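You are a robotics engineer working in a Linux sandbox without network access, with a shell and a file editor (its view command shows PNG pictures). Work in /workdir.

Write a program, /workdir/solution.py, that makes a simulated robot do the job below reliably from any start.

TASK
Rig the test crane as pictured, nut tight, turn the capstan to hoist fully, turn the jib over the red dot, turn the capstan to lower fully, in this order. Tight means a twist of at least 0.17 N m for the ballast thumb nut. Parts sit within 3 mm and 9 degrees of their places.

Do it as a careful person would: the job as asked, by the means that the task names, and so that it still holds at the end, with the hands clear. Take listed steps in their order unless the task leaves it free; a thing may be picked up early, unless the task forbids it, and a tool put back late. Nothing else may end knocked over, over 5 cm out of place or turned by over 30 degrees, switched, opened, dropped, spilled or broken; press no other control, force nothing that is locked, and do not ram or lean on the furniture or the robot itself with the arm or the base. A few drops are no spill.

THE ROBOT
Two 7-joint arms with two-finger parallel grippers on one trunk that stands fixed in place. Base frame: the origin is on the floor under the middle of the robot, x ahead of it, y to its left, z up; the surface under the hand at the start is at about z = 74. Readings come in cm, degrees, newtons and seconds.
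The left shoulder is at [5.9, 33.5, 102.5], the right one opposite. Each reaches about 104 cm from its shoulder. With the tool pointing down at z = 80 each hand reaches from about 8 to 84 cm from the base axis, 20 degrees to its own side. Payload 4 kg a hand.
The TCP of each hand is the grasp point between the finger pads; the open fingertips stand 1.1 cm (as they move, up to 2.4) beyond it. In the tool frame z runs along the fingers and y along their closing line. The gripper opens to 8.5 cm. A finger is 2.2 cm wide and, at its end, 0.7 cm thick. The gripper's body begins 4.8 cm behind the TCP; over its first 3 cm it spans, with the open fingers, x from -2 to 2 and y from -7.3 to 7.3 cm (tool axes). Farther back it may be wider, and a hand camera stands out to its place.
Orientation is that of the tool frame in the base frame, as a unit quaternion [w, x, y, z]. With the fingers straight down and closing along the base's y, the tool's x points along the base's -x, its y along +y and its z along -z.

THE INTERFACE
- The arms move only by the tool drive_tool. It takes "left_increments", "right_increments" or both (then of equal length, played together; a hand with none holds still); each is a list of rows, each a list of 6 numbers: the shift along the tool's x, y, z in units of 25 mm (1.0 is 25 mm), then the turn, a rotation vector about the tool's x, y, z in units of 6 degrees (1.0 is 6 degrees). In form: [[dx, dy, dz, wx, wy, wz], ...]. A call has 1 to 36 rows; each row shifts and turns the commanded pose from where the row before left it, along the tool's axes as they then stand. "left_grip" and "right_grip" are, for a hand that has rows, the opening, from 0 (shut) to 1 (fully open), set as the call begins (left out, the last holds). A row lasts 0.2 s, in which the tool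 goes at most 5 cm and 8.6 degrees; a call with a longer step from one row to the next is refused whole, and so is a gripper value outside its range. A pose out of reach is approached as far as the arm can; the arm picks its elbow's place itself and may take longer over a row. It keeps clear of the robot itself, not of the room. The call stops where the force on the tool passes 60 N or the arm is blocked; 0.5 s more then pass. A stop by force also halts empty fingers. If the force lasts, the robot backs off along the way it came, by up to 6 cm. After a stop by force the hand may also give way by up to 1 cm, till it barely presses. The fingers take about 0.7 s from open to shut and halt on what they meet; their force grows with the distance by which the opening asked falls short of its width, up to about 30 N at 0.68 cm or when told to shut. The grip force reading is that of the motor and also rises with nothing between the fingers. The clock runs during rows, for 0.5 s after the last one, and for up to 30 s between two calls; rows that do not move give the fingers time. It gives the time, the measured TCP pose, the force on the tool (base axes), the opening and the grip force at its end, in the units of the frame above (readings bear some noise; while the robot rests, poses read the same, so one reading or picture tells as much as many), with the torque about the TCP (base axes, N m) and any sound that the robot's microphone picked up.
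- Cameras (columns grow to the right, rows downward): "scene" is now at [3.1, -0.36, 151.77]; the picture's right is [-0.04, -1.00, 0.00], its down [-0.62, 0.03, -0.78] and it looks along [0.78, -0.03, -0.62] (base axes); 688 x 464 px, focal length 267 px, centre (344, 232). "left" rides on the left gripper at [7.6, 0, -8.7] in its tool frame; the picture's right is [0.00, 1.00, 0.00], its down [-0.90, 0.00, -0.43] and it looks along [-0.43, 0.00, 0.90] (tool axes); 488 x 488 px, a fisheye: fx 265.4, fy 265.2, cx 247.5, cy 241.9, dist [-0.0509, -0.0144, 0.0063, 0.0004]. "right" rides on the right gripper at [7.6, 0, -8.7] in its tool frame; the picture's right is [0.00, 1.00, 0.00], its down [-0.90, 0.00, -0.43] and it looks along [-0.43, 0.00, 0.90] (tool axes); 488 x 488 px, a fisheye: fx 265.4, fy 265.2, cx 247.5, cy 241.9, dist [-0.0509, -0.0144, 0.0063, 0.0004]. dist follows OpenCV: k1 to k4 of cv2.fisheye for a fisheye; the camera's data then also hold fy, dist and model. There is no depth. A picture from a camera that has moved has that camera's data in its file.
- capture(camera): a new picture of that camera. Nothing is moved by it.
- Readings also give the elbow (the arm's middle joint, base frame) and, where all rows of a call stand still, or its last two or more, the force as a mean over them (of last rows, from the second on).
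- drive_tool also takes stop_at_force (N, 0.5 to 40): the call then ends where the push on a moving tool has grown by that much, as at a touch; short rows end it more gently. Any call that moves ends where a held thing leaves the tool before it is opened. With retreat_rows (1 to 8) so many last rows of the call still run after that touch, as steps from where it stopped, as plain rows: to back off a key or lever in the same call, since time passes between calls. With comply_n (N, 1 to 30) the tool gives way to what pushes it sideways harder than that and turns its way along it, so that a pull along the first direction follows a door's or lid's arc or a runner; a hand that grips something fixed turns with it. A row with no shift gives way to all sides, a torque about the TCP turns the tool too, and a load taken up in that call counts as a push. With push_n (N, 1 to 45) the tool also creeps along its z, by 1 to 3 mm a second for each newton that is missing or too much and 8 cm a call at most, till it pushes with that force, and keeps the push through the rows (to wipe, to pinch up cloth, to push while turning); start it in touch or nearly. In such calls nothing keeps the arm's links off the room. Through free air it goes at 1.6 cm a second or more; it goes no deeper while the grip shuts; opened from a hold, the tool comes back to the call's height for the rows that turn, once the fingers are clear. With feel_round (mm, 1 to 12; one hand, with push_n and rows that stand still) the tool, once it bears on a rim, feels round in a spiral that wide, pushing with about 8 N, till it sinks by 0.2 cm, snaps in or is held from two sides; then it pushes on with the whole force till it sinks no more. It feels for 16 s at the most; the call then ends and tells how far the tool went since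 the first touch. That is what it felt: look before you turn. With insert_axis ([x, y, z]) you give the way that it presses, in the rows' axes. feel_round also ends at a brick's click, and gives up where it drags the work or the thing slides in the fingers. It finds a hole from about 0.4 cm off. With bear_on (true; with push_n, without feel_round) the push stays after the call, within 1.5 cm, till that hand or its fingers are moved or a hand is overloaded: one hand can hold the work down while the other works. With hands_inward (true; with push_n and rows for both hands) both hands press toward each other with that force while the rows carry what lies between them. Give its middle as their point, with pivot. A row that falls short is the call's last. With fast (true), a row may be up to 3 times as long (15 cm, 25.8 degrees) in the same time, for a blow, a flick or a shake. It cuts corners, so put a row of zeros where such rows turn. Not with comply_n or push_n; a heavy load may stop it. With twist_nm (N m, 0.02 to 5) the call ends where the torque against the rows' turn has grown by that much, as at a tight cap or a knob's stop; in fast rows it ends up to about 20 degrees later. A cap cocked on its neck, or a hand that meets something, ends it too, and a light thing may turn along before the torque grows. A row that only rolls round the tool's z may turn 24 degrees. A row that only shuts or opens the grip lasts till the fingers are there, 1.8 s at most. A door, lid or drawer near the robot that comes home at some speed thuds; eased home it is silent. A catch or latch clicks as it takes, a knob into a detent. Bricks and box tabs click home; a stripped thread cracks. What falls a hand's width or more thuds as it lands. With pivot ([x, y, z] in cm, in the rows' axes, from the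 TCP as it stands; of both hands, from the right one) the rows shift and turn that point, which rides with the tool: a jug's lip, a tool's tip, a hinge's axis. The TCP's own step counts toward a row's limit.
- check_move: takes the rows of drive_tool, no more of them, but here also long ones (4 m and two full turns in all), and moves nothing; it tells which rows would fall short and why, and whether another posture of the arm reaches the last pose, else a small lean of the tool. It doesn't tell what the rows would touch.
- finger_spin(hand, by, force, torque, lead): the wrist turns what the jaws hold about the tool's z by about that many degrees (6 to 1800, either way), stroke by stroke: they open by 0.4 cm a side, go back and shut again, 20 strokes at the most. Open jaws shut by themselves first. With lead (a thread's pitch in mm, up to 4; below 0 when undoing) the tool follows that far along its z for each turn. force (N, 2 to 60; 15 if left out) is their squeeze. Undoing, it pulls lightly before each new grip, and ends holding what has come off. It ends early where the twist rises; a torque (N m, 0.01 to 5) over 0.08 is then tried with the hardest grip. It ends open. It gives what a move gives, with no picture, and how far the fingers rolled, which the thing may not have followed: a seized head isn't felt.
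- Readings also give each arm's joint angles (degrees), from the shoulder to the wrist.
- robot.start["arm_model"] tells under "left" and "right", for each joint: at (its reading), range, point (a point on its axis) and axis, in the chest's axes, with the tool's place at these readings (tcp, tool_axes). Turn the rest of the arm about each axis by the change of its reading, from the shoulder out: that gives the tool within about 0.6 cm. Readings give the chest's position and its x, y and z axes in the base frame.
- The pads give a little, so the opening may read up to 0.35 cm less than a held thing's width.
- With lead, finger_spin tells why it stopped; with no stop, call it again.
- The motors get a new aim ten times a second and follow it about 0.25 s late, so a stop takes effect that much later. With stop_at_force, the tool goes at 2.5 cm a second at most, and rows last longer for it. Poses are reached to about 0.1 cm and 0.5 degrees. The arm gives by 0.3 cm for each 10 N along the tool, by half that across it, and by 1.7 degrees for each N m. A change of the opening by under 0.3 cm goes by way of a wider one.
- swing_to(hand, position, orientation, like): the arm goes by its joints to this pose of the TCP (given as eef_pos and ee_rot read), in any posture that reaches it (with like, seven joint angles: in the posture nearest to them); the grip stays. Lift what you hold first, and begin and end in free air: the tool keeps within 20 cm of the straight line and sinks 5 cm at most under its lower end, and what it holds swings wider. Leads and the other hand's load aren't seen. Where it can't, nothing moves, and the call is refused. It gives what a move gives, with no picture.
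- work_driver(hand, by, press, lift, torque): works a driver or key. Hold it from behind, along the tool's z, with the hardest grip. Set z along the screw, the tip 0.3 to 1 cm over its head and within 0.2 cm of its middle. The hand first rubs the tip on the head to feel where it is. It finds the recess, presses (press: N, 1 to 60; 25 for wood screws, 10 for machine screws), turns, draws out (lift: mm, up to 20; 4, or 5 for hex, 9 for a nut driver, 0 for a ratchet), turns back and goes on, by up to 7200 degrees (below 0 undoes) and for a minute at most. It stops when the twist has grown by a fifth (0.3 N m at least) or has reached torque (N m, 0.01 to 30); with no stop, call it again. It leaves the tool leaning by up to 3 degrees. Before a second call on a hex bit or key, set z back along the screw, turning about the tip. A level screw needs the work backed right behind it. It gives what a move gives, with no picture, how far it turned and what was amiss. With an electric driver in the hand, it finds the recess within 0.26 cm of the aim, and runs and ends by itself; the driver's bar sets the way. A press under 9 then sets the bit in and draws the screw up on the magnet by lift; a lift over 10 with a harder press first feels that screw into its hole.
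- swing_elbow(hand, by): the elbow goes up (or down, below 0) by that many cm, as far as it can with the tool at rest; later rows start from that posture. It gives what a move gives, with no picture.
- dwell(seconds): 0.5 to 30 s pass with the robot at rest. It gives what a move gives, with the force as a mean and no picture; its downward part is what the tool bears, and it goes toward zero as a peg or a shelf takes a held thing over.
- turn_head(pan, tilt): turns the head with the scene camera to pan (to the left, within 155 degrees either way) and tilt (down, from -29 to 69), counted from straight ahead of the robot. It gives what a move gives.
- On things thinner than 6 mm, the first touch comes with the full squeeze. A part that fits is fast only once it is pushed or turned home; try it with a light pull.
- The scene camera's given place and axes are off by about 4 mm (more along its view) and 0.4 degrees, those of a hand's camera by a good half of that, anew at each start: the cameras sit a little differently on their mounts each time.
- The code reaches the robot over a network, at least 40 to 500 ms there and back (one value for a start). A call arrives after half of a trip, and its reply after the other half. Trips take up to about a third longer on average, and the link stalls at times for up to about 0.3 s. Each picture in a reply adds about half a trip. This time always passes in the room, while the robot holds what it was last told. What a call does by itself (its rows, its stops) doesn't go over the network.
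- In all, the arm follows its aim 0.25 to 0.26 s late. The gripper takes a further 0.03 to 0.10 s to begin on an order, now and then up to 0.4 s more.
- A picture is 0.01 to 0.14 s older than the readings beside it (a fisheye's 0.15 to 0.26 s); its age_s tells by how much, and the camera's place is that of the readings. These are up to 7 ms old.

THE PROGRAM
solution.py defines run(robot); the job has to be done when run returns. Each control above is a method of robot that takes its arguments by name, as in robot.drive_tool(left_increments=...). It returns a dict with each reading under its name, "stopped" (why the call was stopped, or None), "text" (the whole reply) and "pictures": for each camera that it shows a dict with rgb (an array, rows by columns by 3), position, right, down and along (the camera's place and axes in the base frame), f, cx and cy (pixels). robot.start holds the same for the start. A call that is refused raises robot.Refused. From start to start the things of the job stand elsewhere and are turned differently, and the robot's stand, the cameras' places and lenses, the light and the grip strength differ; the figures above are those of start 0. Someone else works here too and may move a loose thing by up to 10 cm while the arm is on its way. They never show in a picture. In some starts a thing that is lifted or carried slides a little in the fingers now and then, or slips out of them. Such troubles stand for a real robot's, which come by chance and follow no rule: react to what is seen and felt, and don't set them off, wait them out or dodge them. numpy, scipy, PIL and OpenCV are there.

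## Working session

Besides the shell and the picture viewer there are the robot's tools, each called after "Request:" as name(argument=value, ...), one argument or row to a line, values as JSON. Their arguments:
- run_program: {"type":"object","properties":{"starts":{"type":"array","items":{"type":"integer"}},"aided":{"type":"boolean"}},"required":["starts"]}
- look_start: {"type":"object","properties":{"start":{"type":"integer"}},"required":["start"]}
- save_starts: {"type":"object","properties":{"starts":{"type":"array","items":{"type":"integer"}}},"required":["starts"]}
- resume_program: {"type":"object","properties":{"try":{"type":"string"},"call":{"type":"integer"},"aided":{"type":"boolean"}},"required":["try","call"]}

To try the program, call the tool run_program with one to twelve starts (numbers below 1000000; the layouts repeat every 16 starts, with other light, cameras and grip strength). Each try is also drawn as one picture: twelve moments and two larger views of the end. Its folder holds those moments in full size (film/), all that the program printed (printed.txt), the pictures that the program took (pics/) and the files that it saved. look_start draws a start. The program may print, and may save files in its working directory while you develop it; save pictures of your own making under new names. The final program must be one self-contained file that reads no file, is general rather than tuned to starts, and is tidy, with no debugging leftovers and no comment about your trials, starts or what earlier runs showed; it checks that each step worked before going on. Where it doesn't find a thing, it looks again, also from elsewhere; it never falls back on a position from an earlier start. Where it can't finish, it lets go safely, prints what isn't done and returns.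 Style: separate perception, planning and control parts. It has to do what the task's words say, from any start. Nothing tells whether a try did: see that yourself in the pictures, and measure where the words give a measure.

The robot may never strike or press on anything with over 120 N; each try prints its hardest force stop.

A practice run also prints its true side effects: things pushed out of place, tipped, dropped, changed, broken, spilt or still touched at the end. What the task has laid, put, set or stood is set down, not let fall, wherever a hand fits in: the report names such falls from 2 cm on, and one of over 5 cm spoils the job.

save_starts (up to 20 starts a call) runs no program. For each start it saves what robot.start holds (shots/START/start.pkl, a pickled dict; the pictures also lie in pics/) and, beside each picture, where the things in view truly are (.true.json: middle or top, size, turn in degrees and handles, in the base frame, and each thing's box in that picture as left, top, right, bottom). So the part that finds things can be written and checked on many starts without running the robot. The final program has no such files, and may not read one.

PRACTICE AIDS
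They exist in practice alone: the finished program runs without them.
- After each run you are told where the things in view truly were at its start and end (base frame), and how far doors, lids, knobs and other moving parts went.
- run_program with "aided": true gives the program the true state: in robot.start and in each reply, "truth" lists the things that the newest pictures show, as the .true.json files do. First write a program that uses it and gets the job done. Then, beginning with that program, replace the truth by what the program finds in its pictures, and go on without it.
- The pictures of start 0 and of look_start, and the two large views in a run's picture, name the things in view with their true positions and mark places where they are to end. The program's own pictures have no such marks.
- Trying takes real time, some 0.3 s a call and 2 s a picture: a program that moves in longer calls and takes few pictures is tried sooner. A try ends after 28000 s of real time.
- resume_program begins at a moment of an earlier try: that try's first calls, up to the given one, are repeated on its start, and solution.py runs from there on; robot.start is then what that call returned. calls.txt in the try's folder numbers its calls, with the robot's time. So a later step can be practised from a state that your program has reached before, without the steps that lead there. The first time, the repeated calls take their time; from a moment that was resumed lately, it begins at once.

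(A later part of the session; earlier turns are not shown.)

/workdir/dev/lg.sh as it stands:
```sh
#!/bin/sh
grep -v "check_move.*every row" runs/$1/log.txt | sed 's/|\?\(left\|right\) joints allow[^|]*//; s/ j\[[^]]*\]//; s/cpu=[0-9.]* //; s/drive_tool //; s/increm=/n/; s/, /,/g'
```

Request:
run_program(
  starts=[400,401,402,403,404,405,406,407,408,412,414,415],
  aided=true,
)

```text
start 400: the program ran to its end; ended at 1184 s after 725 calls; force stops 0; side effects: none; picture: runs/025_start400/film.png
truly, at the start (base frame, cm): ballast slab middle [70.3, 23.1, 75.2], turned -77.0 degrees; ballast slab middle [78.9, 13.3, 75.1], turned 43.0 degrees; ballast slab middle [61.4, 22.7, 75.2], turned -125.0 degrees; ballast thumb nut middle [54.7, 16.5, 75.3], turned -48.0 degrees; engine hood middle [77.4, 23.6, 76.2], turned -2.0 degrees; exhaust stack middle [67.6, 17.0, 76.5], turned -147.0 degrees; crane cab middle [54.3, 23.8, 76.6], turned -95.0 degrees; capstan knob middle [50.2, 8.2, 74.9], turned -119.0 degrees; capstan middle [62.5, -14.1, 82.1], turned to -0.0 degrees (shut 0.0, open 300.0); jib middle [62.5, -18.4, 83.7], turned to 0.0 degrees (shut 0.0, open 170.0); hoist rope middle [62.5, -32.3, 93.6], turned to -0.0 degrees (shut -60.0, open 60.0); hook block middle [62.5, -32.3, 80.0], slid to -0.0 (shut -0.1, open 8.2); crane test site middle [66.0, -17.5, 77.0], turned -90.0 degrees; crane parts board middle [66.0, 14.5, 74.7], turned -90.0 degrees; blue club t-shirt middle [60.5, -51.5, 77.1]; yellow duster middle [58.5, 55.8, 75.6]
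truly, at the end (base frame, cm): ballast slab middle [54.6, -21.9, 82.5], turned -151.0 degrees; ballast slab middle [54.6, -21.9, 83.7], turned -151.0 degrees; ballast slab middle [54.7, -21.9, 81.3], turned 29.0 degrees; ballast thumb nut middle [54.7, -21.9, 85.0], turned -45.0 degrees; engine hood middle [62.4, -13.2, 82.3], turned 29.0 degrees; exhaust stack middle [63.4, -12.6, 85.0], turned 89.0 degrees; crane cab middle [66.7, -19.4, 82.7], turned 29.0 degrees; capstan knob middle [59.5, -19.2, 84.8], turned -91.0 degrees; capstan middle [59.5, -19.2, 82.1], turned to 0.0 degrees (shut 0.0, open 300.0); jib middle [63.3, -17.0, 83.7], turned to 119.6 degrees (shut 0.0, open 170.0); blue bench towel middle [44.5, 59.0, 75.6]; blue club t-shirt middle [60.5, -51.5, 77.1]; yellow duster middle [58.5, 55.8, 75.6]
truly, parts that move: capstan turns from 0 (shut) to 300 (open) degrees: -0 at the start, -0 to 299 on the way, 0 at the end; jib turns from 0 (shut) to 170 (open) degrees: 0 at the start, 0 to 120.7 on the way, 119.6 at the end; hoist rope turns from -60 (shut) to 60 (open) degrees: -0 at the start, -0.5 to 1.5 on the way, 0.1 at the end; hook block slides from -1 (shut) to 82 (open) mm: -0 at the start, -0 to 78.3 on the way, 0 at the end
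0 Now finding the crane.
91 Now fitting the ballast slab.
176 Now fitting the ballast slab.
268 Now fitting the ballast slab.
378 Now fitting the thumb nut.
636 Now fitting the engine hood.
733 Now fitting the exhaust stack.
825 Now fitting the cab.
911 Now fitting the capstan knob.
958 Now hoisting.
1042 Now turning the jib.
1086 Now lowering.
1169 Now checking the crane.
1176 The crane is rigged and tested.
1184 calls 725 pics 116 cpu 36

start 401: the program ran to its end; ended at 1239 s after 703 calls; force stops 0; side effects: none; picture: runs/025_start401/film.png
truly, at the start (base frame, cm): ballast slab middle [53.6, 33.7, 74.6], turned 50.0 degrees; ballast slab middle [66.7, 17.5, 75.2], turned -35.0 degrees; ballast slab middle [78.1, 29.1, 75.2], turned 156.0 degrees; ballast thumb nut middle [71.1, 39.3, 74.7], turned 19.0 degrees; engine hood middle [43.4, 8.8, 75.6], turned 63.0 degrees; exhaust stack middle [59.9, 8.2, 75.9], turned -128.0 degrees; crane cab middle [70.7, 29.3, 76.6], turned -98.0 degrees; capstan knob middle [74.7, 13.1, 75.5], turned -82.0 degrees; capstan middle [62.5, -9.1, 82.1], turned to -0.0 degrees (shut 0.0, open 300.0); jib middle [62.5, -13.4, 83.7], turned to 0.0 degrees (shut 0.0, open 170.0); hoist rope middle [62.5, -27.3, 93.6], turned to -0.0 degrees (shut -60.0, open 60.0); hook block middle [62.5, -27.3, 80.0], slid to -0.0 (shut -0.1, open 8.2); crane test site middle [66.0, -12.5, 77.0], turned -90.0 degrees; blue club t-shirt middle [60.5, -46.5, 77.1]; crane parts board middle [66.0, 19.5, 74.7], turned -90.0 degrees
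truly, at the end (base frame, cm): ballast slab middle [54.8, -17.3, 82.5], turned -148.0 degrees; ballast slab middle [54.8, -17.3, 81.3], turned 32.0 degrees; ballast slab middle [54.8, -17.3, 83.7], turned 32.0 degrees; ballast thumb nut middle [54.9, -17.3, 85.0], turned -131.0 degrees; engine hood middle [62.2, -8.2, 82.3], turned 32.0 degrees; exhaust stack middle [63.2, -7.6, 85.0], turned 109.0 degrees; crane cab middle [66.8, -14.2, 82.7], turned 32.0 degrees; capstan knob middle [59.6, -14.3, 84.8], turned -173.0 degrees; capstan middle [59.6, -14.3, 82.1], turned to 0.4 degrees (shut 0.0, open 300.0); jib middle [63.2, -12.0, 83.7], turned to 122.2 degrees (shut 0.0, open 170.0); blue bench towel middle [44.5, 64.0, 75.6]; blue club t-shirt middle [60.5, -46.5, 77.1]; yellow duster middle [58.5, 60.8, 75.6]
truly, parts that move: capstan turns from 0 (shut) to 300 (open) degrees: -0 at the start, -0 to 299.7 on the way, 0.4 at the end; jib turns from 0 (shut) to 170 (open) degrees: 0 at the start, 0 to 122.2 on the way, 122.2 at the end; hoist rope turns from -60 (shut) to 60 (open) degrees: -0 at the start, -0.2 to 0.9 on the way, 0.1 at the end; hook block slides from -1 (shut) to 82 (open) mm: -0 at the start, -0 to 78.5 on the way, 0.1 at the end
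0 Now finding the crane.
122 Now fitting the ballast slab.
206 Now fitting the ballast slab.
305 Now fitting the ballast slab.
400 Now fitting the thumb nut.
661 Now fitting the engine hood.
712 Now fitting the exhaust stack.
808 Now fitting the cab.
902 Now fitting the capstan knob.
1003 Now hoisting.
1096 Now turning the jib.
1140 Now lowering.
1225 Now checking the crane.
1233 The crane is rigged and tested.
1239 calls 703 pics 122 cpu 38

start 402: the program ran to its end; ended at 1237 s after 738 calls; force stops 0; side effects: none; picture: runs/025_start402/film.png
truly, at the start (base frame, cm): ballast slab middle [76.9, 40.3, 74.6], turned -178.0 degrees; ballast slab middle [59.7, 8.3, 75.1], turned -76.0 degrees; ballast slab middle [52.4, 21.4, 75.0], turned -155.0 degrees; ballast thumb nut middle [54.8, 38.6, 74.7], turned -135.0 degrees; engine hood middle [75.1, 25.4, 76.2], turned 143.0 degrees; exhaust stack middle [81.8, 27.3, 75.9], turned 10.0 degrees; crane cab middle [77.5, 16.5, 76.6], turned -9.0 degrees; capstan knob middle [48.5, 30.9, 74.9], turned 165.0 degrees; capstan middle [62.5, -9.1, 82.1], turned to -0.0 degrees (shut 0.0, open 300.0); jib middle [62.5, -13.4, 83.7], turned to 0.0 degrees (shut 0.0, open 170.0); hoist rope middle [62.5, -27.3, 93.6], turned to -0.0 degrees (shut -60.0, open 60.0); blue bench towel middle [44.5, 64.0, 75.6]; hook block middle [62.5, -27.3, 80.0], slid to -0.0 (shut -0.1, open 8.2); crane test site middle [66.0, -12.5, 77.0], turned -90.0 degrees; yellow duster middle [58.5, 60.9, 75.6]; blue club t-shirt middle [60.5, -46.5, 77.1]
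truly, at the end (base frame, cm): ballast slab middle [55.0, -17.4, 83.7], turned -147.0 degrees; ballast slab middle [55.0, -17.5, 81.3], turned -146.0 degrees; ballast slab middle [55.0, -17.5, 82.5], turned -147.0 degrees; ballast thumb nut middle [55.0, -17.5, 85.0], turned 77.0 degrees; engine hood middle [62.0, -8.2, 82.3], turned 34.0 degrees; exhaust stack middle [63.0, -7.5, 85.0], turned 134.0 degrees; crane cab middle [66.8, -14.0, 82.7], turned 34.0 degrees; capstan knob middle [59.7, -14.4, 84.8], turned -158.0 degrees; capstan middle [59.7, -14.4, 82.1], turned to 0.1 degrees (shut 0.0, open 300.0); jib middle [63.2, -12.0, 83.7], turned to 123.8 degrees (shut 0.0, open 170.0); blue bench towel middle [44.5, 64.0, 75.6]; blue club t-shirt middle [60.5, -46.5, 77.1]; yellow duster middle [58.5, 60.9, 75.6]
truly, parts that move: capstan turns from 0 (shut) to 300 (open) degrees: -0 at the start, -0 to 300 on the way, 0.1 at the end; jib turns from 0 (shut) to 170 (open) degrees: 0 at the start, 0 to 123.8 on the way, 123.8 at the end; hoist rope turns from -60 (shut) to 60 (open) degrees: -0 at the start, -0.1 to 0.2 on the way, 0.1 at the end; hook block slides from -1 (shut) to 82 (open) mm: -0 at the start, -0 to 78.5 on the way, 0 at the end
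0 Now finding the crane.
100 Now fitting the ballast slab.
160 Setback: the ballast slab slipped out of the right hand.
203 Now fitting the ballast slab.
285 Now fitting the ballast slab.
307 Setback: the ballast slab has been moved.
389 Now fitting the thumb nut.
644 Now fitting the engine hood.
735 Now fitting the exhaust stack.
834 Now fitting the cab.
926 Now fitting the capstan knob.
1013 Now hoisting.
1097 Now turning the jib.
1139 Now lowering.
1226 Now checking the crane.
1232 The crane is rigged and tested.
1237 calls 738 pics 131 cpu 43

start 403: the program ran to its end; ended at 1042 s after 722 calls; force stops 0; side effects: none; picture: runs/025_start403/film.png
truly, at the start (base frame, cm): ballast slab middle [44.8, 22.3, 74.6], turned -167.0 degrees; ballast slab middle [66.5, 11.5, 75.2], turned 180.0 degrees; ballast slab middle [75.9, 13.5, 75.2], turned 136.0 degrees; ballast thumb nut middle [59.5, 5.1, 75.3], turned -103.0 degrees; engine hood middle [47.7, 4.8, 75.6], turned -166.0 degrees; exhaust stack middle [78.3, 25.7, 75.9], turned 16.0 degrees; crane cab middle [69.9, 34.1, 76.0], turned -3.0 degrees; capstan knob middle [65.6, 18.4, 75.5], turned 14.0 degrees; capstan middle [62.5, -14.1, 82.1], turned to -0.0 degrees (shut 0.0, open 300.0); jib middle [62.5, -18.4, 83.7], turned to 0.0 degrees (shut 0.0, open 170.0); hook block middle [62.5, -32.3, 80.0], slid to -0.0 (shut -0.1, open 8.2); crane test site middle [66.0, -17.5, 77.0], turned -90.0 degrees; blue club t-shirt middle [60.5, -51.5, 77.1]; crane parts board middle [66.0, 14.5, 74.7], turned -90.0 degrees
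truly, at the end (base frame, cm): ballast slab middle [54.8, -22.2, 81.3], turned -149.0 degrees; ballast slab middle [54.8, -22.2, 82.5], turned -149.0 degrees; ballast slab middle [54.8, -22.2, 83.7], turned -149.0 degrees; ballast thumb nut middle [54.8, -22.2, 85.0], turned -105.0 degrees; engine hood middle [62.2, -13.2, 82.3], turned 32.0 degrees; exhaust stack middle [63.2, -12.6, 85.0], turned 19.0 degrees; crane cab middle [66.8, -19.2, 82.7], turned 30.0 degrees; capstan knob middle [59.6, -19.3, 84.8], turned -106.0 degrees; capstan middle [59.6, -19.3, 82.1], turned to -0.0 degrees (shut 0.0, open 300.0); jib middle [63.2, -17.0, 83.7], turned to 121.6 degrees (shut 0.0, open 170.0); blue bench towel middle [44.5, 59.0, 75.6]; blue club t-shirt middle [60.5, -51.5, 77.1]; yellow duster middle [58.5, 55.8, 75.6]
truly, parts that move: capstan turns from 0 (shut) to 300 (open) degrees: -0 at the start, -0 to 298.9 on the way, -0 at the end; jib turns from 0 (shut) to 170 (open) degrees: 0 at the start, 0 to 121.6 on the way, 121.6 at the end; hook block slides from -1 (shut) to 82 (open) mm: -0 at the start, -0 to 78.3 on the way, -0 at the end; hoist rope turns from -60 (shut) to 60 (open) degrees: -0 at the start, -0.4 to 1.8 on the way, 0.1 at the end
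0 Now finding the crane.
80 Now fitting the ballast slab.
156 Now fitting the ballast slab.
231 Now fitting the ballast slab.
308 Now fitting the thumb nut.
547 Now fitting the engine hood.
594 Now fitting the exhaust stack.
680 Now fitting the cab.
762 Now fitting the capstan knob.
841 Now hoisting.
917 Now turning the jib.
954 Now lowering.
1030 Now checking the crane.
1034 The crane is rigged and tested.
1042 calls 722 pics 117 cpu 37

start 404: the program ran to its end; ended at 1200 s after 811 calls; force stops 0; side effects: none; picture: runs/025_start404/film.png
truly, at the start (base frame, cm): ballast slab middle [43.9, 4.7, 74.6], turned 43.0 degrees; ballast slab middle [65.2, 9.1, 75.2], turned -66.0 degrees; ballast slab middle [64.5, 0.4, 75.2], turned -140.0 degrees; ballast thumb nut middle [50.2, 25.3, 74.7], turned -71.0 degrees; engine hood middle [56.9, 2.8, 76.2], turned -114.0 degrees; exhaust stack middle [49.1, 18.5, 76.5], turned -149.0 degrees; crane cab middle [69.5, 19.2, 76.6], turned 144.0 degrees; capstan knob middle [56.9, 12.2, 75.5], turned -86.0 degrees; capstan middle [57.5, -19.1, 82.1], turned to -0.0 degrees (shut 0.0, open 300.0); jib middle [57.5, -23.4, 83.7], turned to 0.0 degrees (shut 0.0, open 170.0); hoist rope middle [57.5, -37.3, 93.6], turned to -0.0 degrees (shut -60.0, open 60.0); hook block middle [57.5, -37.3, 80.0], slid to -0.0 (shut -0.1, open 8.2); blue club t-shirt middle [55.5, -56.5, 77.1]; crane test site middle [61.0, -22.5, 77.0], turned -90.0 degrees; crane parts board middle [61.0, 9.5, 74.7], turned -90.0 degrees
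truly, at the end (base frame, cm): ballast slab middle [49.7, -27.1, 81.3], turned 30.0 degrees; ballast slab middle [49.7, -27.1, 83.7], turned -149.0 degrees; ballast slab middle [49.7, -27.1, 82.5], turned -149.0 degrees; ballast thumb nut middle [49.8, -27.1, 85.0], turned -167.0 degrees; engine hood middle [57.3, -18.2, 82.3], turned 31.0 degrees; exhaust stack middle [58.3, -17.6, 85.0], turned -80.0 degrees; crane cab middle [61.8, -24.3, 82.7], turned 31.0 degrees; capstan knob middle [54.6, -24.2, 84.8], turned -142.0 degrees; capstan middle [54.6, -24.2, 82.1], turned to 1.0 degrees (shut 0.0, open 300.0); jib middle [58.2, -22.0, 83.7], turned to 120.8 degrees (shut 0.0, open 170.0); blue bench towel middle [39.5, 54.0, 75.6]; yellow duster middle [53.5, 50.8, 75.6]; blue club t-shirt middle [55.5, -56.5, 77.1]; crane test site middle [61.0, -22.5, 77.0], turned -90.0 degrees
truly, parts that move: capstan turns from 0 (shut) to 300 (open) degrees: -0 at the start, -0 to 299 on the way, 1 at the end; jib turns from 0 (shut) to 170 (open) degrees: 0 at the start, 0 to 121.6 on the way, 120.8 at the end; hoist rope turns from -60 (shut) to 60 (open) degrees: -0 at the start, -0.2 to 0.1 on the way, 0.1 at the end; hook block slides from -1 (shut) to 82 (open) mm: -0 at the start, -0 to 78.3 on the way, 0.3 at the end
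0 Now finding the crane.
103 Now fitting the ballast slab.
162 Now fitting the ballast slab.
255 Now fitting the ballast slab.
319 Setback: the ballast slab slipped out of the right hand.
342 Setback: the ballast slab slipped out of the right hand.
388 Now fitting the thumb nut.
450 Setback: the thumb nut slipped out of the right hand.
664 Now fitting the engine hood.
708 Now fitting the exhaust stack.
737 Setback: the exhaust stack slipped out of the left hand.
796 Now fitting the cab.
880 Now fitting the capstan knob.
974 Now hoisting.
1054 Now turning the jib.
1098 Now lowering.
1186 Now checking the crane.
1192 The crane is rigged and tested.
1200 calls 811 pics 130 cpu 41

start 405: the program ran to its end; ended at 1118 s after 706 calls; force stops 0; side effects: none; picture: runs/025_start405/film.png
truly, at the start (base frame, cm): ballast slab middle [64.1, 13.6, 75.2], turned -144.0 degrees; ballast slab middle [71.8, 26.6, 74.6], turned 45.0 degrees; ballast slab middle [77.2, 0.6, 75.2], turned -148.0 degrees; ballast thumb nut middle [82.3, 26.7, 74.7], turned -27.0 degrees; engine hood middle [48.2, 11.2, 75.6], turned 26.0 degrees; exhaust stack middle [60.0, 28.7, 75.9], turned -32.0 degrees; crane cab middle [44.1, 2.5, 76.0], turned 36.0 degrees; capstan knob middle [76.3, 11.0, 75.5], turned 8.0 degrees; capstan middle [62.5, -19.1, 82.1], turned to -0.0 degrees (shut 0.0, open 300.0); jib middle [62.5, -23.4, 83.7], turned to 0.0 degrees (shut 0.0, open 170.0); hoist rope middle [62.5, -37.3, 93.6], turned to -0.0 degrees (shut -60.0, open 60.0); hook block middle [62.5, -37.3, 80.0], slid to -0.0 (shut -0.1, open 8.2); blue club t-shirt middle [60.5, -56.5, 77.1]; crane test site middle [66.0, -22.5, 77.0], turned -90.0 degrees; crane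 parts board middle [66.0, 9.5, 74.7], turned -90.0 degrees
truly, at the end (base frame, cm): ballast slab middle [55.1, -27.6, 81.3], turned -146.0 degrees; ballast slab middle [55.1, -27.5, 83.7], turned 34.0 degrees; ballast slab middle [55.0, -27.5, 82.5], turned -146.0 degrees; ballast thumb nut middle [55.1, -27.5, 85.0], turned -27.0 degrees; engine hood middle [62.0, -18.2, 82.3], turned 34.0 degrees; exhaust stack middle [63.0, -17.5, 85.0], turned -164.0 degrees; crane cab middle [66.9, -24.0, 82.7], turned 34.0 degrees; capstan knob middle [59.7, -24.4, 84.8], turned 41.0 degrees; capstan middle [59.7, -24.4, 82.1], turned to 0.0 degrees (shut 0.0, open 300.0); jib middle [63.2, -21.9, 83.7], turned to 124.2 degrees (shut 0.0, open 170.0); blue bench towel middle [44.5, 54.0, 75.6]; yellow duster middle [58.5, 50.9, 75.6]; blue club t-shirt middle [60.5, -56.5, 77.1]
truly, parts that move: capstan turns from 0 (shut) to 300 (open) degrees: -0 at the start, -0 to 300 on the way, 0 at the end; jib turns from 0 (shut) to 170 (open) degrees: 0 at the start, 0 to 124.2 on the way, 124.2 at the end; hoist rope turns from -60 (shut) to 60 (open) degrees: -0 at the start, -0.3 to 1 on the way, 0 at the end; hook block slides from -1 (shut) to 82 (open) mm: -0 at the start, -0 to 78.5 on the way, 0 at the end
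0 Now finding the crane.
108 Now fitting the ballast slab.
184 Now fitting the ballast slab.
269 Now fitting the ballast slab.
355 Now fitting the thumb nut.
612 Now fitting the engine hood.
659 Now fitting the exhaust stack.
690 Setback: the exhaust stack slipped out of the left hand.
751 Now fitting the cab.
816 Now fitting the capstan knob.
902 Now hoisting.
985 Now turning the jib.
1024 Now lowering.
1104 Now checking the crane.
1112 The crane is rigged and tested.
1118 calls 706 pics 120 cpu 36

start 406: the program ran to its end; ended at 1069 s after 670 calls; force stops 0; side effects: none; picture: runs/025_start406/film.png
truly, at the start (base frame, cm): ballast slab middle [54.2, 25.2, 74.6], turned -65.0 degrees; ballast slab middle [54.2, 6.0, 75.2], turned 106.0 degrees; ballast slab middle [42.4, 12.3, 74.6], turned 31.0 degrees; ballast thumb nut middle [60.7, 17.6, 75.3], turned -128.0 degrees; engine hood middle [43.4, 4.0, 75.6], turned 67.0 degrees; exhaust stack middle [70.6, 4.8, 76.5], turned 97.0 degrees; crane cab middle [66.2, 9.2, 76.6], turned 44.0 degrees; capstan knob middle [75.9, 3.5, 74.9], turned -177.0 degrees; capstan middle [57.5, -19.1, 82.1], turned to -0.0 degrees (shut 0.0, open 300.0); jib middle [57.5, -23.4, 83.7], turned to 0.0 degrees (shut 0.0, open 170.0); hoist rope middle [57.5, -37.3, 93.6], turned to -0.0 degrees (shut -60.0, open 60.0); hook block middle [57.5, -37.3, 80.0], slid to -0.0 (shut -0.1, open 8.2); crane test site middle [61.0, -22.5, 77.0], turned -90.0 degrees; crane parts board middle [61.0, 9.5, 74.7], turned -90.0 degrees; blue club t-shirt middle [55.5, -56.5, 77.1]
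truly, at the end (base frame, cm): ballast slab middle [49.9, -27.3, 83.7], turned -148.0 degrees; ballast slab middle [49.9, -27.3, 82.5], turned -147.0 degrees; ballast slab middle [49.9, -27.4, 81.3], turned 33.0 degrees; ballast thumb nut middle [50.0, -27.4, 85.0], turned 144.0 degrees; engine hood middle [57.1, -18.2, 82.3], turned 33.0 degrees; exhaust stack middle [58.1, -17.6, 85.0], turned 137.0 degrees; crane cab middle [61.8, -24.1, 82.7], turned 33.0 degrees; capstan knob middle [54.7, -24.3, 84.8], turned -149.0 degrees; capstan middle [54.7, -24.3, 82.1], turned to 0.6 degrees (shut 0.0, open 300.0); jib middle [58.2, -22.0, 83.7], turned to 122.8 degrees (shut 0.0, open 170.0); blue bench towel middle [39.5, 54.0, 75.6]; yellow duster middle [53.5, 50.9, 75.6]; blue club t-shirt middle [55.5, -56.5, 77.1]; crane test site middle [61.0, -22.5, 77.0], turned -90.0 degrees
truly, parts that move: capstan turns from 0 (shut) to 300 (open) degrees: -0 at the start, -0 to 299.5 on the way, 0.6 at the end; jib turns from 0 (shut) to 170 (open) degrees: 0 at the start, 0 to 122.8 on the way, 122.8 at the end; hoist rope turns from -60 (shut) to 60 (open) degrees: -0 at the start, -0.1 to 0.2 on the way, 0.2 at the end; hook block slides from -1 (shut) to 82 (open) mm: -0 at the start, -0 to 78.4 on the way, 0.2 at the end
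0 Now finding the crane.
100 Now fitting the ballast slab.
153 Now fitting the ballast slab.
190 Now fitting the ballast slab.
277 Now fitting the thumb nut.
532 Now fitting the engine hood.
582 Now fitting the exhaust stack.
678 Now fitting the cab.
765 Now fitting the capstan knob.
857 Now hoisting.
932 Now turning the jib.
973 Now lowering.
1054 Now checking the crane.
1062 The crane is rigged and tested.
1069 calls 670 pics 113 cpu 33

start 407: the program ran to its end; ended at 1151 s after 865 calls; force stops 0; side effects: none; picture: runs/025_start407/film.png
truly, at the start (base frame, cm): ballast slab middle [47.4, 27.9, 74.6], turned -113.0 degrees; ballast slab middle [71.5, 15.7, 75.2], turned -6.0 degrees; ballast slab middle [81.2, 31.7, 74.6], turned 110.0 degrees; ballast thumb nut middle [79.9, 8.8, 75.2], turned 73.0 degrees; engine hood middle [60.7, 19.1, 76.2], turned -15.0 degrees; exhaust stack middle [52.6, 20.5, 75.9], turned 63.0 degrees; crane cab middle [64.5, 32.8, 75.3], turned -147.0 degrees; capstan knob middle [79.3, 24.8, 75.3], turned -165.0 degrees; capstan middle [62.5, -9.1, 82.1], turned to -0.0 degrees (shut 0.0, open 300.0); jib middle [62.5, -13.4, 83.7], turned to 0.0 degrees (shut 0.0, open 170.0); hoist rope middle [62.5, -27.3, 93.6], turned to -0.0 degrees (shut -60.0, open 60.0); crane parts board middle [66.0, 19.5, 74.7], turned -90.0 degrees; hook block middle [62.5, -27.3, 80.0], slid to -0.0 (shut -0.1, open 8.2); crane test site middle [66.0, -12.5, 77.0], turned -90.0 degrees
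truly, at the end (base frame, cm): ballast slab middle [54.8, -17.1, 81.3], turned -149.0 degrees; ballast slab middle [54.8, -17.2, 82.5], turned 31.0 degrees; ballast slab middle [54.8, -17.2, 83.7], turned 31.0 degrees; ballast thumb nut middle [54.8, -17.2, 85.0], turned 90.0 degrees; engine hood middle [62.2, -8.2, 82.3], turned 32.0 degrees; exhaust stack middle [63.2, -7.5, 85.0], turned -52.0 degrees; crane cab middle [66.8, -14.2, 82.7], turned 31.0 degrees; capstan knob middle [59.6, -14.2, 84.8], turned 136.0 degrees; capstan middle [59.6, -14.2, 82.1], turned to 1.0 degrees (shut 0.0, open 300.0); jib middle [63.2, -12.0, 83.7], turned to 121.5 degrees (shut 0.0, open 170.0); blue bench towel middle [44.5, 64.0, 75.6]; blue club t-shirt middle [60.5, -46.5, 77.1]; yellow duster middle [58.5, 60.9, 75.6]
truly, parts that move: capstan turns from 0 (shut) to 300 (open) degrees: -0 at the start, -0 to 298.9 on the way, 1 at the end; jib turns from 0 (shut) to 170 (open) degrees: 0 at the start, 0 to 121.5 on the way, 121.5 at the end; hoist rope turns from -60 (shut) to 60 (open) degrees: -0 at the start, -0.1 to 0.1 on the way, -0 at the end; hook block slides from -1 (shut) to 82 (open) mm: -0 at the start, -0 to 78.2 on the way, 0.3 at the end
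0 Now finding the crane.
95 Now fitting the ballast slab.
146 Setback: the ballast slab slipped out of the right hand.
187 Now fitting the ballast slab.
211 Setback: the ballast slab slipped out of the left hand.
232 Setback: the ballast slab slipped out of the left hand.
257 Setback: the ballast slab slipped out of the right hand.
274 Setback: the ballast slab slipped out of the right hand.
309 Now fitting the ballast slab.
361 Setback: the ballast slab has been moved.
402 Now fitting the thumb nut.
427 Setback: the thumb nut slipped out of the left hand.
650 Now fitting the engine hood.
726 Now fitting the exhaust stack.
806 Now fitting the cab.
890 Now fitting the capstan knob.
963 Now hoisting.
1034 Now turning the jib.
1070 Now lowering.
1142 Now checking the crane.
1148 The crane is rigged and tested.
1151 calls 865 pics 151 cpu 47

start 408: the program ran to its end; ended at 1093 s after 785 calls; force stops 0; side effects: none; picture: runs/025_start408/film.png
truly, at the start (base frame, cm): ballast slab middle [57.2, 36.7, 74.6], turned -76.0 degrees; ballast slab middle [65.0, 10.9, 75.2], turned 175.0 degrees; ballast slab middle [71.4, 28.6, 75.2], turned -144.0 degrees; ballast thumb nut middle [72.3, 35.1, 74.7], turned -32.0 degrees; engine hood middle [41.9, 22.2, 75.6], turned 60.0 degrees; exhaust stack middle [58.9, 16.7, 76.5], turned -72.0 degrees; crane cab middle [45.9, 9.7, 75.3], turned 116.0 degrees; capstan knob middle [53.2, 8.5, 75.4], turned 70.0 degrees; capstan middle [57.5, -9.1, 82.1], turned to -0.0 degrees (shut 0.0, open 300.0); jib middle [57.5, -13.4, 83.7], turned to 0.0 degrees (shut 0.0, open 170.0); hoist rope middle [57.5, -27.3, 93.6], turned to -0.0 degrees (shut -60.0, open 60.0); hook block middle [57.5, -27.3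, 80.0], slid to -0.0 (shut -0.1, open 8.2); crane test site middle [61.0, -12.5, 77.0], turned -90.0 degrees; blue club t-shirt middle [55.5, -46.5, 77.1]; crane parts board middle [61.0, 19.5, 74.7], turned -90.0 degrees
truly, at the end (base frame, cm): ballast slab middle [49.8, -17.2, 82.5], turned -149.0 degrees; ballast slab middle [49.8, -17.2, 81.3], turned -149.0 degrees; ballast slab middle [49.8, -17.1, 83.7], turned -148.0 degrees; ballast thumb nut middle [49.8, -17.2, 85.0], turned 46.0 degrees; engine hood middle [57.2, -8.2, 82.3], turned 31.0 degrees; exhaust stack middle [58.2, -7.6, 85.0], turned 167.0 degrees; crane cab middle [61.8, -14.2, 82.7], turned 32.0 degrees; capstan knob middle [54.6, -14.3, 84.8], turned 66.0 degrees; capstan middle [54.6, -14.3, 82.1], turned to 0.7 degrees (shut 0.0, open 300.0); jib middle [58.2, -12.0, 83.7], turned to 121.5 degrees (shut 0.0, open 170.0); blue club t-shirt middle [55.5, -46.5, 77.1]; blue bench towel middle [39.5, 64.0, 75.6]; yellow duster middle [53.5, 60.9, 75.6]
truly, parts that move: capstan turns from 0 (shut) to 300 (open) degrees: -0 at the start, -0 to 298.5 on the way, 0.7 at the end; jib turns from 0 (shut) to 170 (open) degrees: 0 at the start, 0 to 121.5 on the way, 121.5 at the end; hoist rope turns from -60 (shut) to 60 (open) degrees: -0 at the start, -0.3 to 0.2 on the way, 0.2 at the end; hook block slides from -1 (shut) to 82 (open) mm: -0 at the start, -0 to 78.2 on the way, 0.2 at the end
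0 Now finding the crane.
91 Now fitting the ballast slab.
170 Now fitting the ballast slab.
243 Now fitting the ballast slab.
317 Now fitting the thumb nut.
570 Now fitting the engine hood.
653 Now fitting the exhaust stack.
738 Now fitting the cab.
832 Now fitting the capstan knob.
894 Now hoisting.
968 Now turning the jib.
1004 Now lowering.
1083 Now checking the crane.
1087 The crane is rigged and tested.
1092 calls 785 pics 122 cpu 40

start 412: the program ran to its end; ended at 1110 s after 741 calls; force stops 0; side effects: none; picture: runs/025_start412/film.png
truly, at the start (base frame, cm): ballast slab middle [72.4, 30.7, 75.1], turned -13.0 degrees; ballast slab middle [65.9, 30.6, 75.1], turned 166.0 degrees; ballast slab middle [46.6, 16.1, 75.0], turned 102.0 degrees; ballast thumb nut middle [57.5, 38.3, 74.7], turned 19.0 degrees; engine hood middle [39.0, 24.4, 75.6], turned 12.0 degrees; exhaust stack middle [69.0, 18.2, 76.5], turned 172.0 degrees; crane cab middle [54.6, 29.6, 76.6], turned -116.0 degrees; capstan knob middle [51.1, 23.7, 75.5], turned 122.0 degrees; capstan middle [57.5, -9.1, 82.1], turned to -0.0 degrees (shut 0.0, open 300.0); jib middle [57.5, -13.4, 83.7], turned to 0.0 degrees (shut 0.0, open 170.0); hoist rope middle [57.5, -27.3, 93.6], turned to -0.0 degrees (shut -60.0, open 60.0); hook block middle [57.5, -27.3, 80.0], slid to -0.0 (shut -0.1, open 8.2); crane test site middle [61.0, -12.5, 77.0], turned -90.0 degrees; crane parts board middle [61.0, 19.5, 74.7], turned -90.0 degrees; blue club t-shirt middle [55.5, -46.5, 77.1]
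truly, at the end (base frame, cm): ballast slab middle [49.8, -17.0, 83.7], turned 30.0 degrees; ballast slab middle [49.8, -17.0, 82.5], turned 30.0 degrees; ballast slab middle [49.8, -17.1, 81.3], turned 30.0 degrees; ballast thumb nut middle [49.8, -17.0, 85.0], turned 33.0 degrees; engine hood middle [57.4, -8.2, 82.3], turned 30.0 degrees; exhaust stack middle [58.5, -7.6, 85.0], turned 51.0 degrees; crane cab middle [61.8, -14.3, 82.7], turned 30.0 degrees; capstan knob middle [54.6, -14.2, 84.8], turned -177.0 degrees; capstan middle [54.6, -14.2, 82.1], turned to 1.3 degrees (shut 0.0, open 300.0); jib middle [58.3, -12.0, 83.7], turned to 120.1 degrees (shut 0.0, open 170.0); blue club t-shirt middle [55.5, -46.5, 77.1]; blue bench towel middle [39.5, 64.0, 75.6]; yellow duster middle [53.5, 60.9, 75.6]
truly, parts that move: capstan turns from 0 (shut) to 300 (open) degrees: -0 at the start, -0 to 299.4 on the way, 1.3 at the end; jib turns from 0 (shut) to 170 (open) degrees: 0 at the start, 0 to 120.1 on the way, 120.1 at the end; hoist rope turns from -60 (shut) to 60 (open) degrees: -0 at the start, -0.2 to 0.1 on the way, -0 at the end; hook block slides from -1 (shut) to 82 (open) mm: -0 at the start, -0 to 78.4 on the way, 0.3 at the end
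0 Now finding the crane.
90 Now fitting the ballast slab.
165 Now fitting the ballast slab.
251 Now fitting the ballast slab.
337 Now fitting the thumb nut.
576 Now fitting the engine hood.
661 Now fitting the exhaust stack.
747 Now fitting the cab.
823 Now fitting the capstan knob.
905 Now hoisting.
977 Now turning the jib.
1016 Now lowering.
1096 Now checking the crane.
1102 The crane is rigged and tested.
1110 calls 741 pics 122 cpu 42

start 414: the program ran to its end; ended at 1220 s after 709 calls; force stops 0; side effects: none; picture: runs/025_start414/film.png
truly, at the start (base frame, cm): ballast slab middle [49.4, 16.9, 74.6], turned 16.0 degrees; ballast slab middle [51.1, 37.4, 74.6], turned -148.0 degrees; ballast slab middle [66.8, 39.0, 74.6], turned -44.0 degrees; ballast thumb nut middle [55.4, 24.6, 75.3], turned 17.0 degrees; engine hood middle [72.1, 27.4, 76.2], turned 122.0 degrees; exhaust stack middle [80.4, 13.3, 75.9], turned 38.0 degrees; crane cab middle [47.9, 26.0, 76.0], turned -76.0 degrees; capstan knob middle [63.5, 13.8, 75.5], turned 110.0 degrees; capstan middle [62.5, -9.1, 82.1], turned to -0.0 degrees (shut 0.0, open 300.0); jib middle [62.5, -13.4, 83.7], turned to 0.0 degrees (shut 0.0, open 170.0); hoist rope middle [62.5, -27.3, 93.6], turned to -0.0 degrees (shut -60.0, open 60.0); hook block middle [62.5, -27.3, 80.0], slid to -0.0 (shut -0.1, open 8.2); crane test site middle [66.0, -12.5, 77.0], turned -90.0 degrees; crane parts board middle [66.0, 19.5, 74.7], turned -90.0 degrees
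truly, at the end (base frame, cm): ballast slab middle [55.0, -17.4, 81.3], turned -148.0 degrees; ballast slab middle [54.9, -17.4, 82.5], turned 32.0 degrees; ballast slab middle [54.9, -17.3, 83.7], turned 32.0 degrees; ballast thumb nut middle [54.9, -17.4, 85.0], turned -133.0 degrees; engine hood middle [62.1, -8.2, 82.3], turned 33.0 degrees; exhaust stack middle [63.1, -7.6, 85.0], turned -49.0 degrees; crane cab middle [66.8, -14.1, 82.7], turned 33.0 degrees; capstan knob middle [59.6, -14.3, 84.8], turned 136.0 degrees; capstan middle [59.6, -14.3, 82.1], turned to 0.3 degrees (shut 0.0, open 300.0); jib middle [63.2, -12.0, 83.7], turned to 122.9 degrees (shut 0.0, open 170.0); blue bench towel middle [44.5, 64.0, 75.6]; blue club t-shirt middle [60.5, -46.5, 77.1]; yellow duster middle [58.5, 60.8, 75.6]
truly, parts that move: capstan turns from 0 (shut) to 300 (open) degrees: -0 at the start, -0 to 300 on the way, 0.3 at the end; jib turns from 0 (shut) to 170 (open) degrees: 0 at the start, 0 to 122.9 on the way, 122.9 at the end; hoist rope turns from -60 (shut) to 60 (open) degrees: -0 at the start, -0.2 to 0.3 on the way, 0.1 at the end; hook block slides from -1 (shut) to 82 (open) mm: -0 at the start, -0 to 78.5 on the way, 0.1 at the end
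0 Now finding the crane.
100 Now fitting the ballast slab.
184 Now fitting the ballast slab.
247 Setback: the right hand didn't get a proper hold of the ballast slab.
291 Now fitting the ballast slab.
372 Now fitting the thumb nut.
628 Now fitting the engine hood.
722 Now fitting the exhaust stack.
818 Now fitting the cab.
904 Now fitting the capstan knob.
989 Now hoisting.
1074 Now turning the jib.
1114 Now lowering.
1208 Now checking the crane.
1214 The crane is rigged and tested.
1220 calls 709 pics 126 cpu 41

start 415: the program ran to its end; ended at 618 s after 292 calls; force stops 0; side effects: rig ballast0 is still touched; picture: runs/025_start415/film.png
truly, at the start (base frame, cm): ballast slab middle [71.3, 35.4, 74.6], turned -89.0 degrees; ballast slab middle [42.5, 35.3, 74.6], turned 54.0 degrees; ballast slab middle [57.0, 11.0, 75.2], turned -95.0 degrees; ballast thumb nut middle [63.2, 28.4, 75.3], turned -117.0 degrees; engine hood middle [50.5, 25.8, 76.2], turned 178.0 degrees; exhaust stack middle [49.0, 19.5, 76.5], turned 164.0 degrees; crane cab middle [59.6, 22.8, 76.6], turned 86.0 degrees; capstan knob middle [72.6, 27.1, 75.5], turned 11.0 degrees; capstan middle [57.5, -9.1, 82.1], turned to -0.0 degrees (shut 0.0, open 300.0); jib middle [57.5, -13.4, 83.7], turned to 0.0 degrees (shut 0.0, open 170.0); hoist rope middle [57.5, -27.3, 93.6], turned to -0.0 degrees (shut -60.0, open 60.0); hook block middle [57.5, -27.3, 80.0], slid to -0.0 (shut -0.1, open 8.2); crane test site middle [61.0, -12.5, 77.0], turned -90.0 degrees; crane parts board middle [61.0, 19.5, 74.7], turned -90.0 degrees; blue club t-shirt middle [55.5, -46.5, 77.1]
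truly, at the end (base frame, cm): ballast slab middle [71.2, 35.1, 86.6], turned -89.0 degrees; ballast slab middle [42.5, 35.3, 74.6], turned 54.0 degrees; ballast slab middle [57.6, -3.4, 81.3], turned 89.0 degrees; ballast thumb nut middle [63.2, 28.4, 75.3], turned -117.0 degrees; engine hood middle [50.5, 25.8, 76.2], turned 178.0 degrees; exhaust stack middle [49.0, 19.5, 76.5], turned 164.0 degrees; crane cab middle [59.6, 22.8, 76.6], turned 86.0 degrees; capstan knob middle [72.6, 27.1, 75.5], turned 11.0 degrees; capstan middle [57.5, -9.1, 82.1], turned to -0.0 degrees (shut 0.0, open 300.0); jib middle [57.5, -13.4, 83.7], turned to 0.0 degrees (shut 0.0, open 170.0); crane parts board middle [61.0, 19.5, 74.7], turned -90.0 degrees; hoist rope middle [57.5, -27.3, 93.6], turned to 0.0 degrees (shut -60.0, open 60.0); yellow duster middle [53.5, 60.9, 75.6]; blue club t-shirt middle [55.5, -46.5, 77.1]; leaflet middle [87.9, 4.5, 87.3], turned -89.0 degrees; hook block middle [57.5, -27.3, 80.0], slid to -0.0 (shut -0.1, open 8.2)
truly, parts that move: capstan turns from 0 (shut) to 300 (open) degrees: -0 at the start, -0 to -0 on the way, -0 at the end; jib turns from 0 (shut) to 170 (open) degrees: 0 at the start, 0 to 0 on the way, 0 at the end; hoist rope turns from -60 (shut) to 60 (open) degrees: -0 at the start, -0 to -0 on the way, 0 at the end; hook block slides from -1 (shut) to 82 (open) mm: -0 at the start, -0 to -0 on the way, -0 at the end
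0 Now finding the crane.
110 Now fitting the ballast slab.
208 Now fitting the ballast slab.
309 Setback: neither hand can get at the ballast slab.
403 Setback: neither hand can get at the ballast slab.
567 Setback: the left hand has no free way to its aim.
569 Setback: there is no place to set the ballast slab down.
575 Setback: there is no place to set the ballast slab down.
580 Setback: there is no place to set the ballast slab down.
586 Setback: there is no place to set the ballast slab down.
591 Setback: there is no place to set the ballast slab down.
596 Setback: there is no place to set the ballast slab down.
602 Setback: there is no place to set the ballast slab down.
602 Not done: fitting the ballast slab and all after it, since there is no place to set the ballast slab down.
607 Setback: there is no place to set the ballast slab down.
612 Setback: there is no place to set the ballast slab down.
618 Setback: there is no place to set the ballast slab down.
618 A hand could not be brought clear.
618 calls 292 pics 62 cpu 244
```

```bash
cd /workdir && sh dev/lg.sh 025_start415 | grep -n "refind\|####\|recognise" | cut -c1-200 | head -70
```

```text
1:##### Now finding the crane.
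9:   * refind crane [56.56,-12.32,80.68] yaw -89.6 tilt 0.0 ERR [-0.94,0.18,-0.02] tyaw 0.0 ttilt None score 324.7 col 1.00 rim 0.66 shown 1.00
10:   * refind crane [56.55,-5.77,80.68] yaw 89.9 tilt 0.0 ERR [-0.95,6.73,-0.02] tyaw 0.0 ttilt None score 138.6 col 0.94 rim 0.38 shown 1.00
11:   * refind crane [105.95,-9.4,80.68] yaw 87.0 tilt 0.0 ERR [48.45,3.1,-0.02] tyaw 0.0 ttilt None score -47.6 col 0.21 rim 0.26 shown 1.00
12:   * refind crane [105.59,-9.15,80.68] yaw -87.5 tilt 0.0 ERR [48.09,3.35,-0.02] tyaw 0.0 ttilt None score -107.2 col 0.28 rim 0.12 shown 1.00
13:   * refind red dot [69.5,-4.93,75.31] yaw -6.0 tilt 0.0 score 22.1 col 0.99 rim 0.97 shown 1.00
14:   * refind parts board [60.0,19.7,74.3] yaw 0.1 tilt 0.0 score 487.4 col 0.87 rim 0.68 shown 1.00
15:   * refind parts board [58.32,21.9,74.3] yaw 90.2 tilt 0.0 score 181.5 col 0.75 rim 0.25 shown 1.00
16:   * refind parts board [56.61,-42.83,74.3] yaw 88.9 tilt 0.0 score 246.5 col 0.60 rim 0.49 shown 1.00
17:   * refind parts board [56.95,-49.28,74.3] yaw -4.6 tilt 0.0 score 178.4 col 0.67 rim 0.34 shown 1.00
18:   * refind leaflet [92.03,3.66,87.23] yaw 1.7 tilt 0.0 score 860.8 col 0.96 rim 0.16 shown 1.00
19:   * refind leaflet [99.63,4.75,87.23] yaw -178.6 tilt 0.0 score 696.0 col 0.97 rim 0.26 shown 1.00
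20:   * refind leaflet [35.88,7.4,87.23] yaw 176.9 tilt 0.0 score -32.5 col 0.32 rim 0.37 shown 1.00
21:   * refind leaflet [35.99,-1.46,87.23] yaw 92.2 tilt 0.0 score -120.2 col 0.51 rim 0.14 shown 0.96
22:   * refind leaflet [93.64,33.63,87.23] yaw -172.9 tilt 0.0 score -75.0 col 0.61 rim 0.20 shown 1.00
23:   * refind leaflet [96.96,33.33,87.23] yaw 7.5 tilt 0.0 score -121.1 col 0.57 rim 0.14 shown 1.00
43:   * refind crane [57.58,-12.46,80.68] yaw -89.9 tilt 0.0 ERR [0.08,0.04,-0.02] tyaw 0.0 ttilt None score 314.0 col 0.99 rim 0.74 shown 1.00
45:   * refind red dot [70.32,-5.11,75.32] yaw -5.9 tilt 0.0 score 168.2 col 1.00 rim 0.97 shown 0.90
59:   * refind parts board [61.29,19.58,74.3] yaw -0.1 tilt 0.0 ERR [0.29,0.08,-0.4] tyaw -90.0 ttilt 0 score 377.3 col 0.86 rim 0.54 shown 0.97
62:   * refind leaflet [35.94,4.38,87.23] yaw -179.3 tilt 0.0 score -900.7 col 0.29 rim 0.18 shown 0.27
65:   * recognise ballast slab [56.98,10.94,75.21] yaw 85.0 tilt 0.0 ERR [-0.02,-0.06,0.01] tyaw -95.0 ttilt 0 score 28.5 col 0.91 rim 0.89 shown 0.91
66:   * recognise thumb nut [63.17,28.46,75.37] yaw -0.0 tilt 0.0 ERR [-0.03,0.06,0.07] tyaw -117.0 ttilt 0 score 6.7 col 0.91 rim 0.91 shown 1.00
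67:   * recognise engine hood [50.46,25.85,75.58] yaw 177.7 tilt 1.5 ERR [-0.04,0.05,-0.62] tyaw 178.0 ttilt 0 score 22.0 col 0.96 rim 0.66 shown 0.98
68:   * recognise capstan knob [72.54,27.16,75.54] yaw -0.4 tilt 1.4 ERR [-0.06,0.06,0.04] tyaw 11.0 ttilt 0 score 12.3 col 0.93 rim 0.88 shown 1.00
69:   * recognise cab [59.57,22.8,76.6] yaw 86.3 tilt 0.1 ERR [-0.03,-0.0,-0.0] tyaw 86.0 ttilt 0 score 20.7 col 0.80 rim 0.77 shown 1.00
82:   * recognise ballast slab [71.4,35.4,74.59] yaw 91.0 tilt 0.0 ERR [0.1,0.0,-0.01] tyaw -89.0 ttilt 0 score 30.5 col 1.00 rim 0.86 shown 1.00
86:   * recognise ballast slab [42.41,35.39,74.61] yaw 54.1 tilt 0.0 ERR [-0.09,0.09,0.01] tyaw 54.0 ttilt 0 score 34.4 col 0.95 rim 0.85 shown 1.00
88:##### Now fitting the ballast slab.
93:   * recognise ballast slab [56.98,11.1,75.19] yaw 85.1 tilt 0.1 ERR [-0.02,0.1,-0.01] tyaw -95.0 ttilt 0 score 60.9 col 0.95 rim 0.91 shown 1.00
101:   * recognise ballast slab [57.0,11.05,75.2] yaw 85.0 tilt 0.1 ERR [-0.0,0.05,0.0] tyaw -95.0 ttilt 0 score 66.5 col 0.94 rim 0.92 shown 1.00
112:   * refind crane [57.49,-12.51,80.67] yaw -90.4 tilt 0.0 ERR [-0.01,-0.01,-0.03] tyaw 0.0 ttilt None score 305.7 col 0.95 rim 0.75 shown 0.92
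128:   * refind crane [57.49,-12.48,80.67] yaw -90.2 tilt 0.0 ERR [-0.01,0.02,-0.03] tyaw 0.0 ttilt None score 641.7 col 0.98 rim 0.80 shown 0.76
131:##### Now fitting the ballast slab.
139:   * recognise ballast slab [42.5,35.28,74.54] yaw 53.9 tilt 0.1 ERR [-0.0,-0.02,-0.06] tyaw 54.0 ttilt 0 score 64.0 col 0.98 rim 0.87 shown 1.00
161:   * recognise ballast slab [42.48,35.36,74.58] yaw 53.9 tilt 0.2 ERR [-0.02,0.06,-0.02] tyaw 54.0 ttilt 0 score 59.5 col 0.99 rim 0.89 shown 1.00
165:##### Setback: neither hand can get at the ballast slab.
169:   * recognise ballast slab [42.54,35.36,74.63] yaw 54.2 tilt 0.0 ERR [0.04,0.06,0.03] tyaw 54.0 ttilt 0 score 32.9 col 0.95 rim 0.87 shown 1.00
175:   * recognise ballast slab [42.52,35.25,74.52] yaw 53.9 tilt 0.0 ERR [0.02,-0.05,-0.08] tyaw 54.0 ttilt 0 score 62.2 col 0.98 rim 0.84 shown 1.00
197:   * recognise ballast slab [42.49,35.34,74.56] yaw 54.0 tilt 0.0 ERR [-0.01,0.04,-0.04] tyaw 54.0 ttilt 0 score 58.3 col 0.99 rim 0.87 shown 1.00
200:##### Setback: neither hand can get at the ballast slab.
203:   * recognise ballast slab [42.55,35.28,74.63] yaw 54.2 tilt 0.0 ERR [0.05,-0.02,0.03] tyaw 54.0 ttilt 0 score 32.8 col 0.95 rim 0.87 shown 1.00
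207:   * recognise ballast slab [42.56,35.32,74.61] yaw 54.0 tilt 0.0 ERR [0.06,0.02,0.01] tyaw 54.0 ttilt 0 score 26.3 col 0.98 rim 0.83 shown 1.00
211:   * recognise ballast slab [42.47,35.34,74.61] yaw 54.2 tilt 0.0 ERR [-0.03,0.04,0.01] tyaw 54.0 ttilt 0 score 31.6 col 0.95 rim 0.89 shown 0.98
215:   * recognise ballast slab [42.5,35.28,74.6] yaw 54.4 tilt 0.0 ERR [-0.0,-0.02,-0.0] tyaw 54.0 ttilt 0 score 28.6 col 0.97 rim 0.85 shown 0.96
219:   * recognise ballast slab [42.57,35.33,74.65] yaw 54.1 tilt 0.0 ERR [0.07,0.03,0.05] tyaw 54.0 ttilt 0 score 28.0 col 0.99 rim 0.98 shown 1.00
237:   * recognise ballast slab [59.71,-6.75,75.96] yaw -3.7 tilt 5.6 ERR [2.11,-3.35,-5.34] tyaw 89.0 ttilt 0 score 1.2 col 0.83 rim -0.23 shown 0.20
242:   * recognise thumb nut [56.79,-3.53,76.51] yaw 102.2 tilt 36.5 ERR [-6.41,-31.93,1.21] tyaw -117.0 ttilt 0 score 1.7 col 0.81 rim 0.22 shown 0.89
252:   * recognise thumb nut [83.78,18.18,75.36] yaw -93.1 tilt 95.6 ERR [20.58,-10.22,0.06] tyaw -117.0 ttilt 0 score 0.8 col 0.58 rim 0.45 shown 1.00
256:   * recognise thumb nut [82.52,-4.13,74.98] yaw 87.8 tilt 79.3 ERR [19.32,-32.53,-0.32] tyaw -117.0 ttilt 0 score 0.1 col 0.48 rim 0.43 shown 1.00
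275:   * recognise thumb nut [80.25,-0.95,75.33] yaw -46.0 tilt 69.6 ERR [17.05,-29.35,0.03] tyaw -117.0 ttilt 0 score -1.5 col 0.18 rim 0.49 shown 1.00
296:   * recognise ballast slab [71.4,35.38,74.63] yaw 91.3 tilt 0.1 ERR [0.1,-0.02,0.03] tyaw -89.0 ttilt 0 score 65.8 col 0.98 rim 0.84 shown 1.00
304:##### Setback: the left hand has no free way to its aim.
306:##### Setback: there is no place to set the ballast slab down.
308:##### Setback: there is no place to set the ballast slab down.
310:##### Setback: there is no place to set the ballast slab down.
312:##### Setback: there is no place to set the ballast slab down.
314:##### Setback: there is no place to set the ballast slab down.
316:##### Setback: there is no place to set the ballast slab down.
318:##### Setback: there is no place to set the ballast slab down.
319:##### Not done: fitting the ballast slab and all after it,since there is no place to set the ballast slab down.
321:##### Setback: there is no place to set the ballast slab down.
323:##### Setback: there is no place to set the ballast slab down.
325:##### Setback: there is no place to set the ballast slab down.
326:##### A hand could not be brought clear.
327:##### calls 292 pics 62 cpu 244
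```

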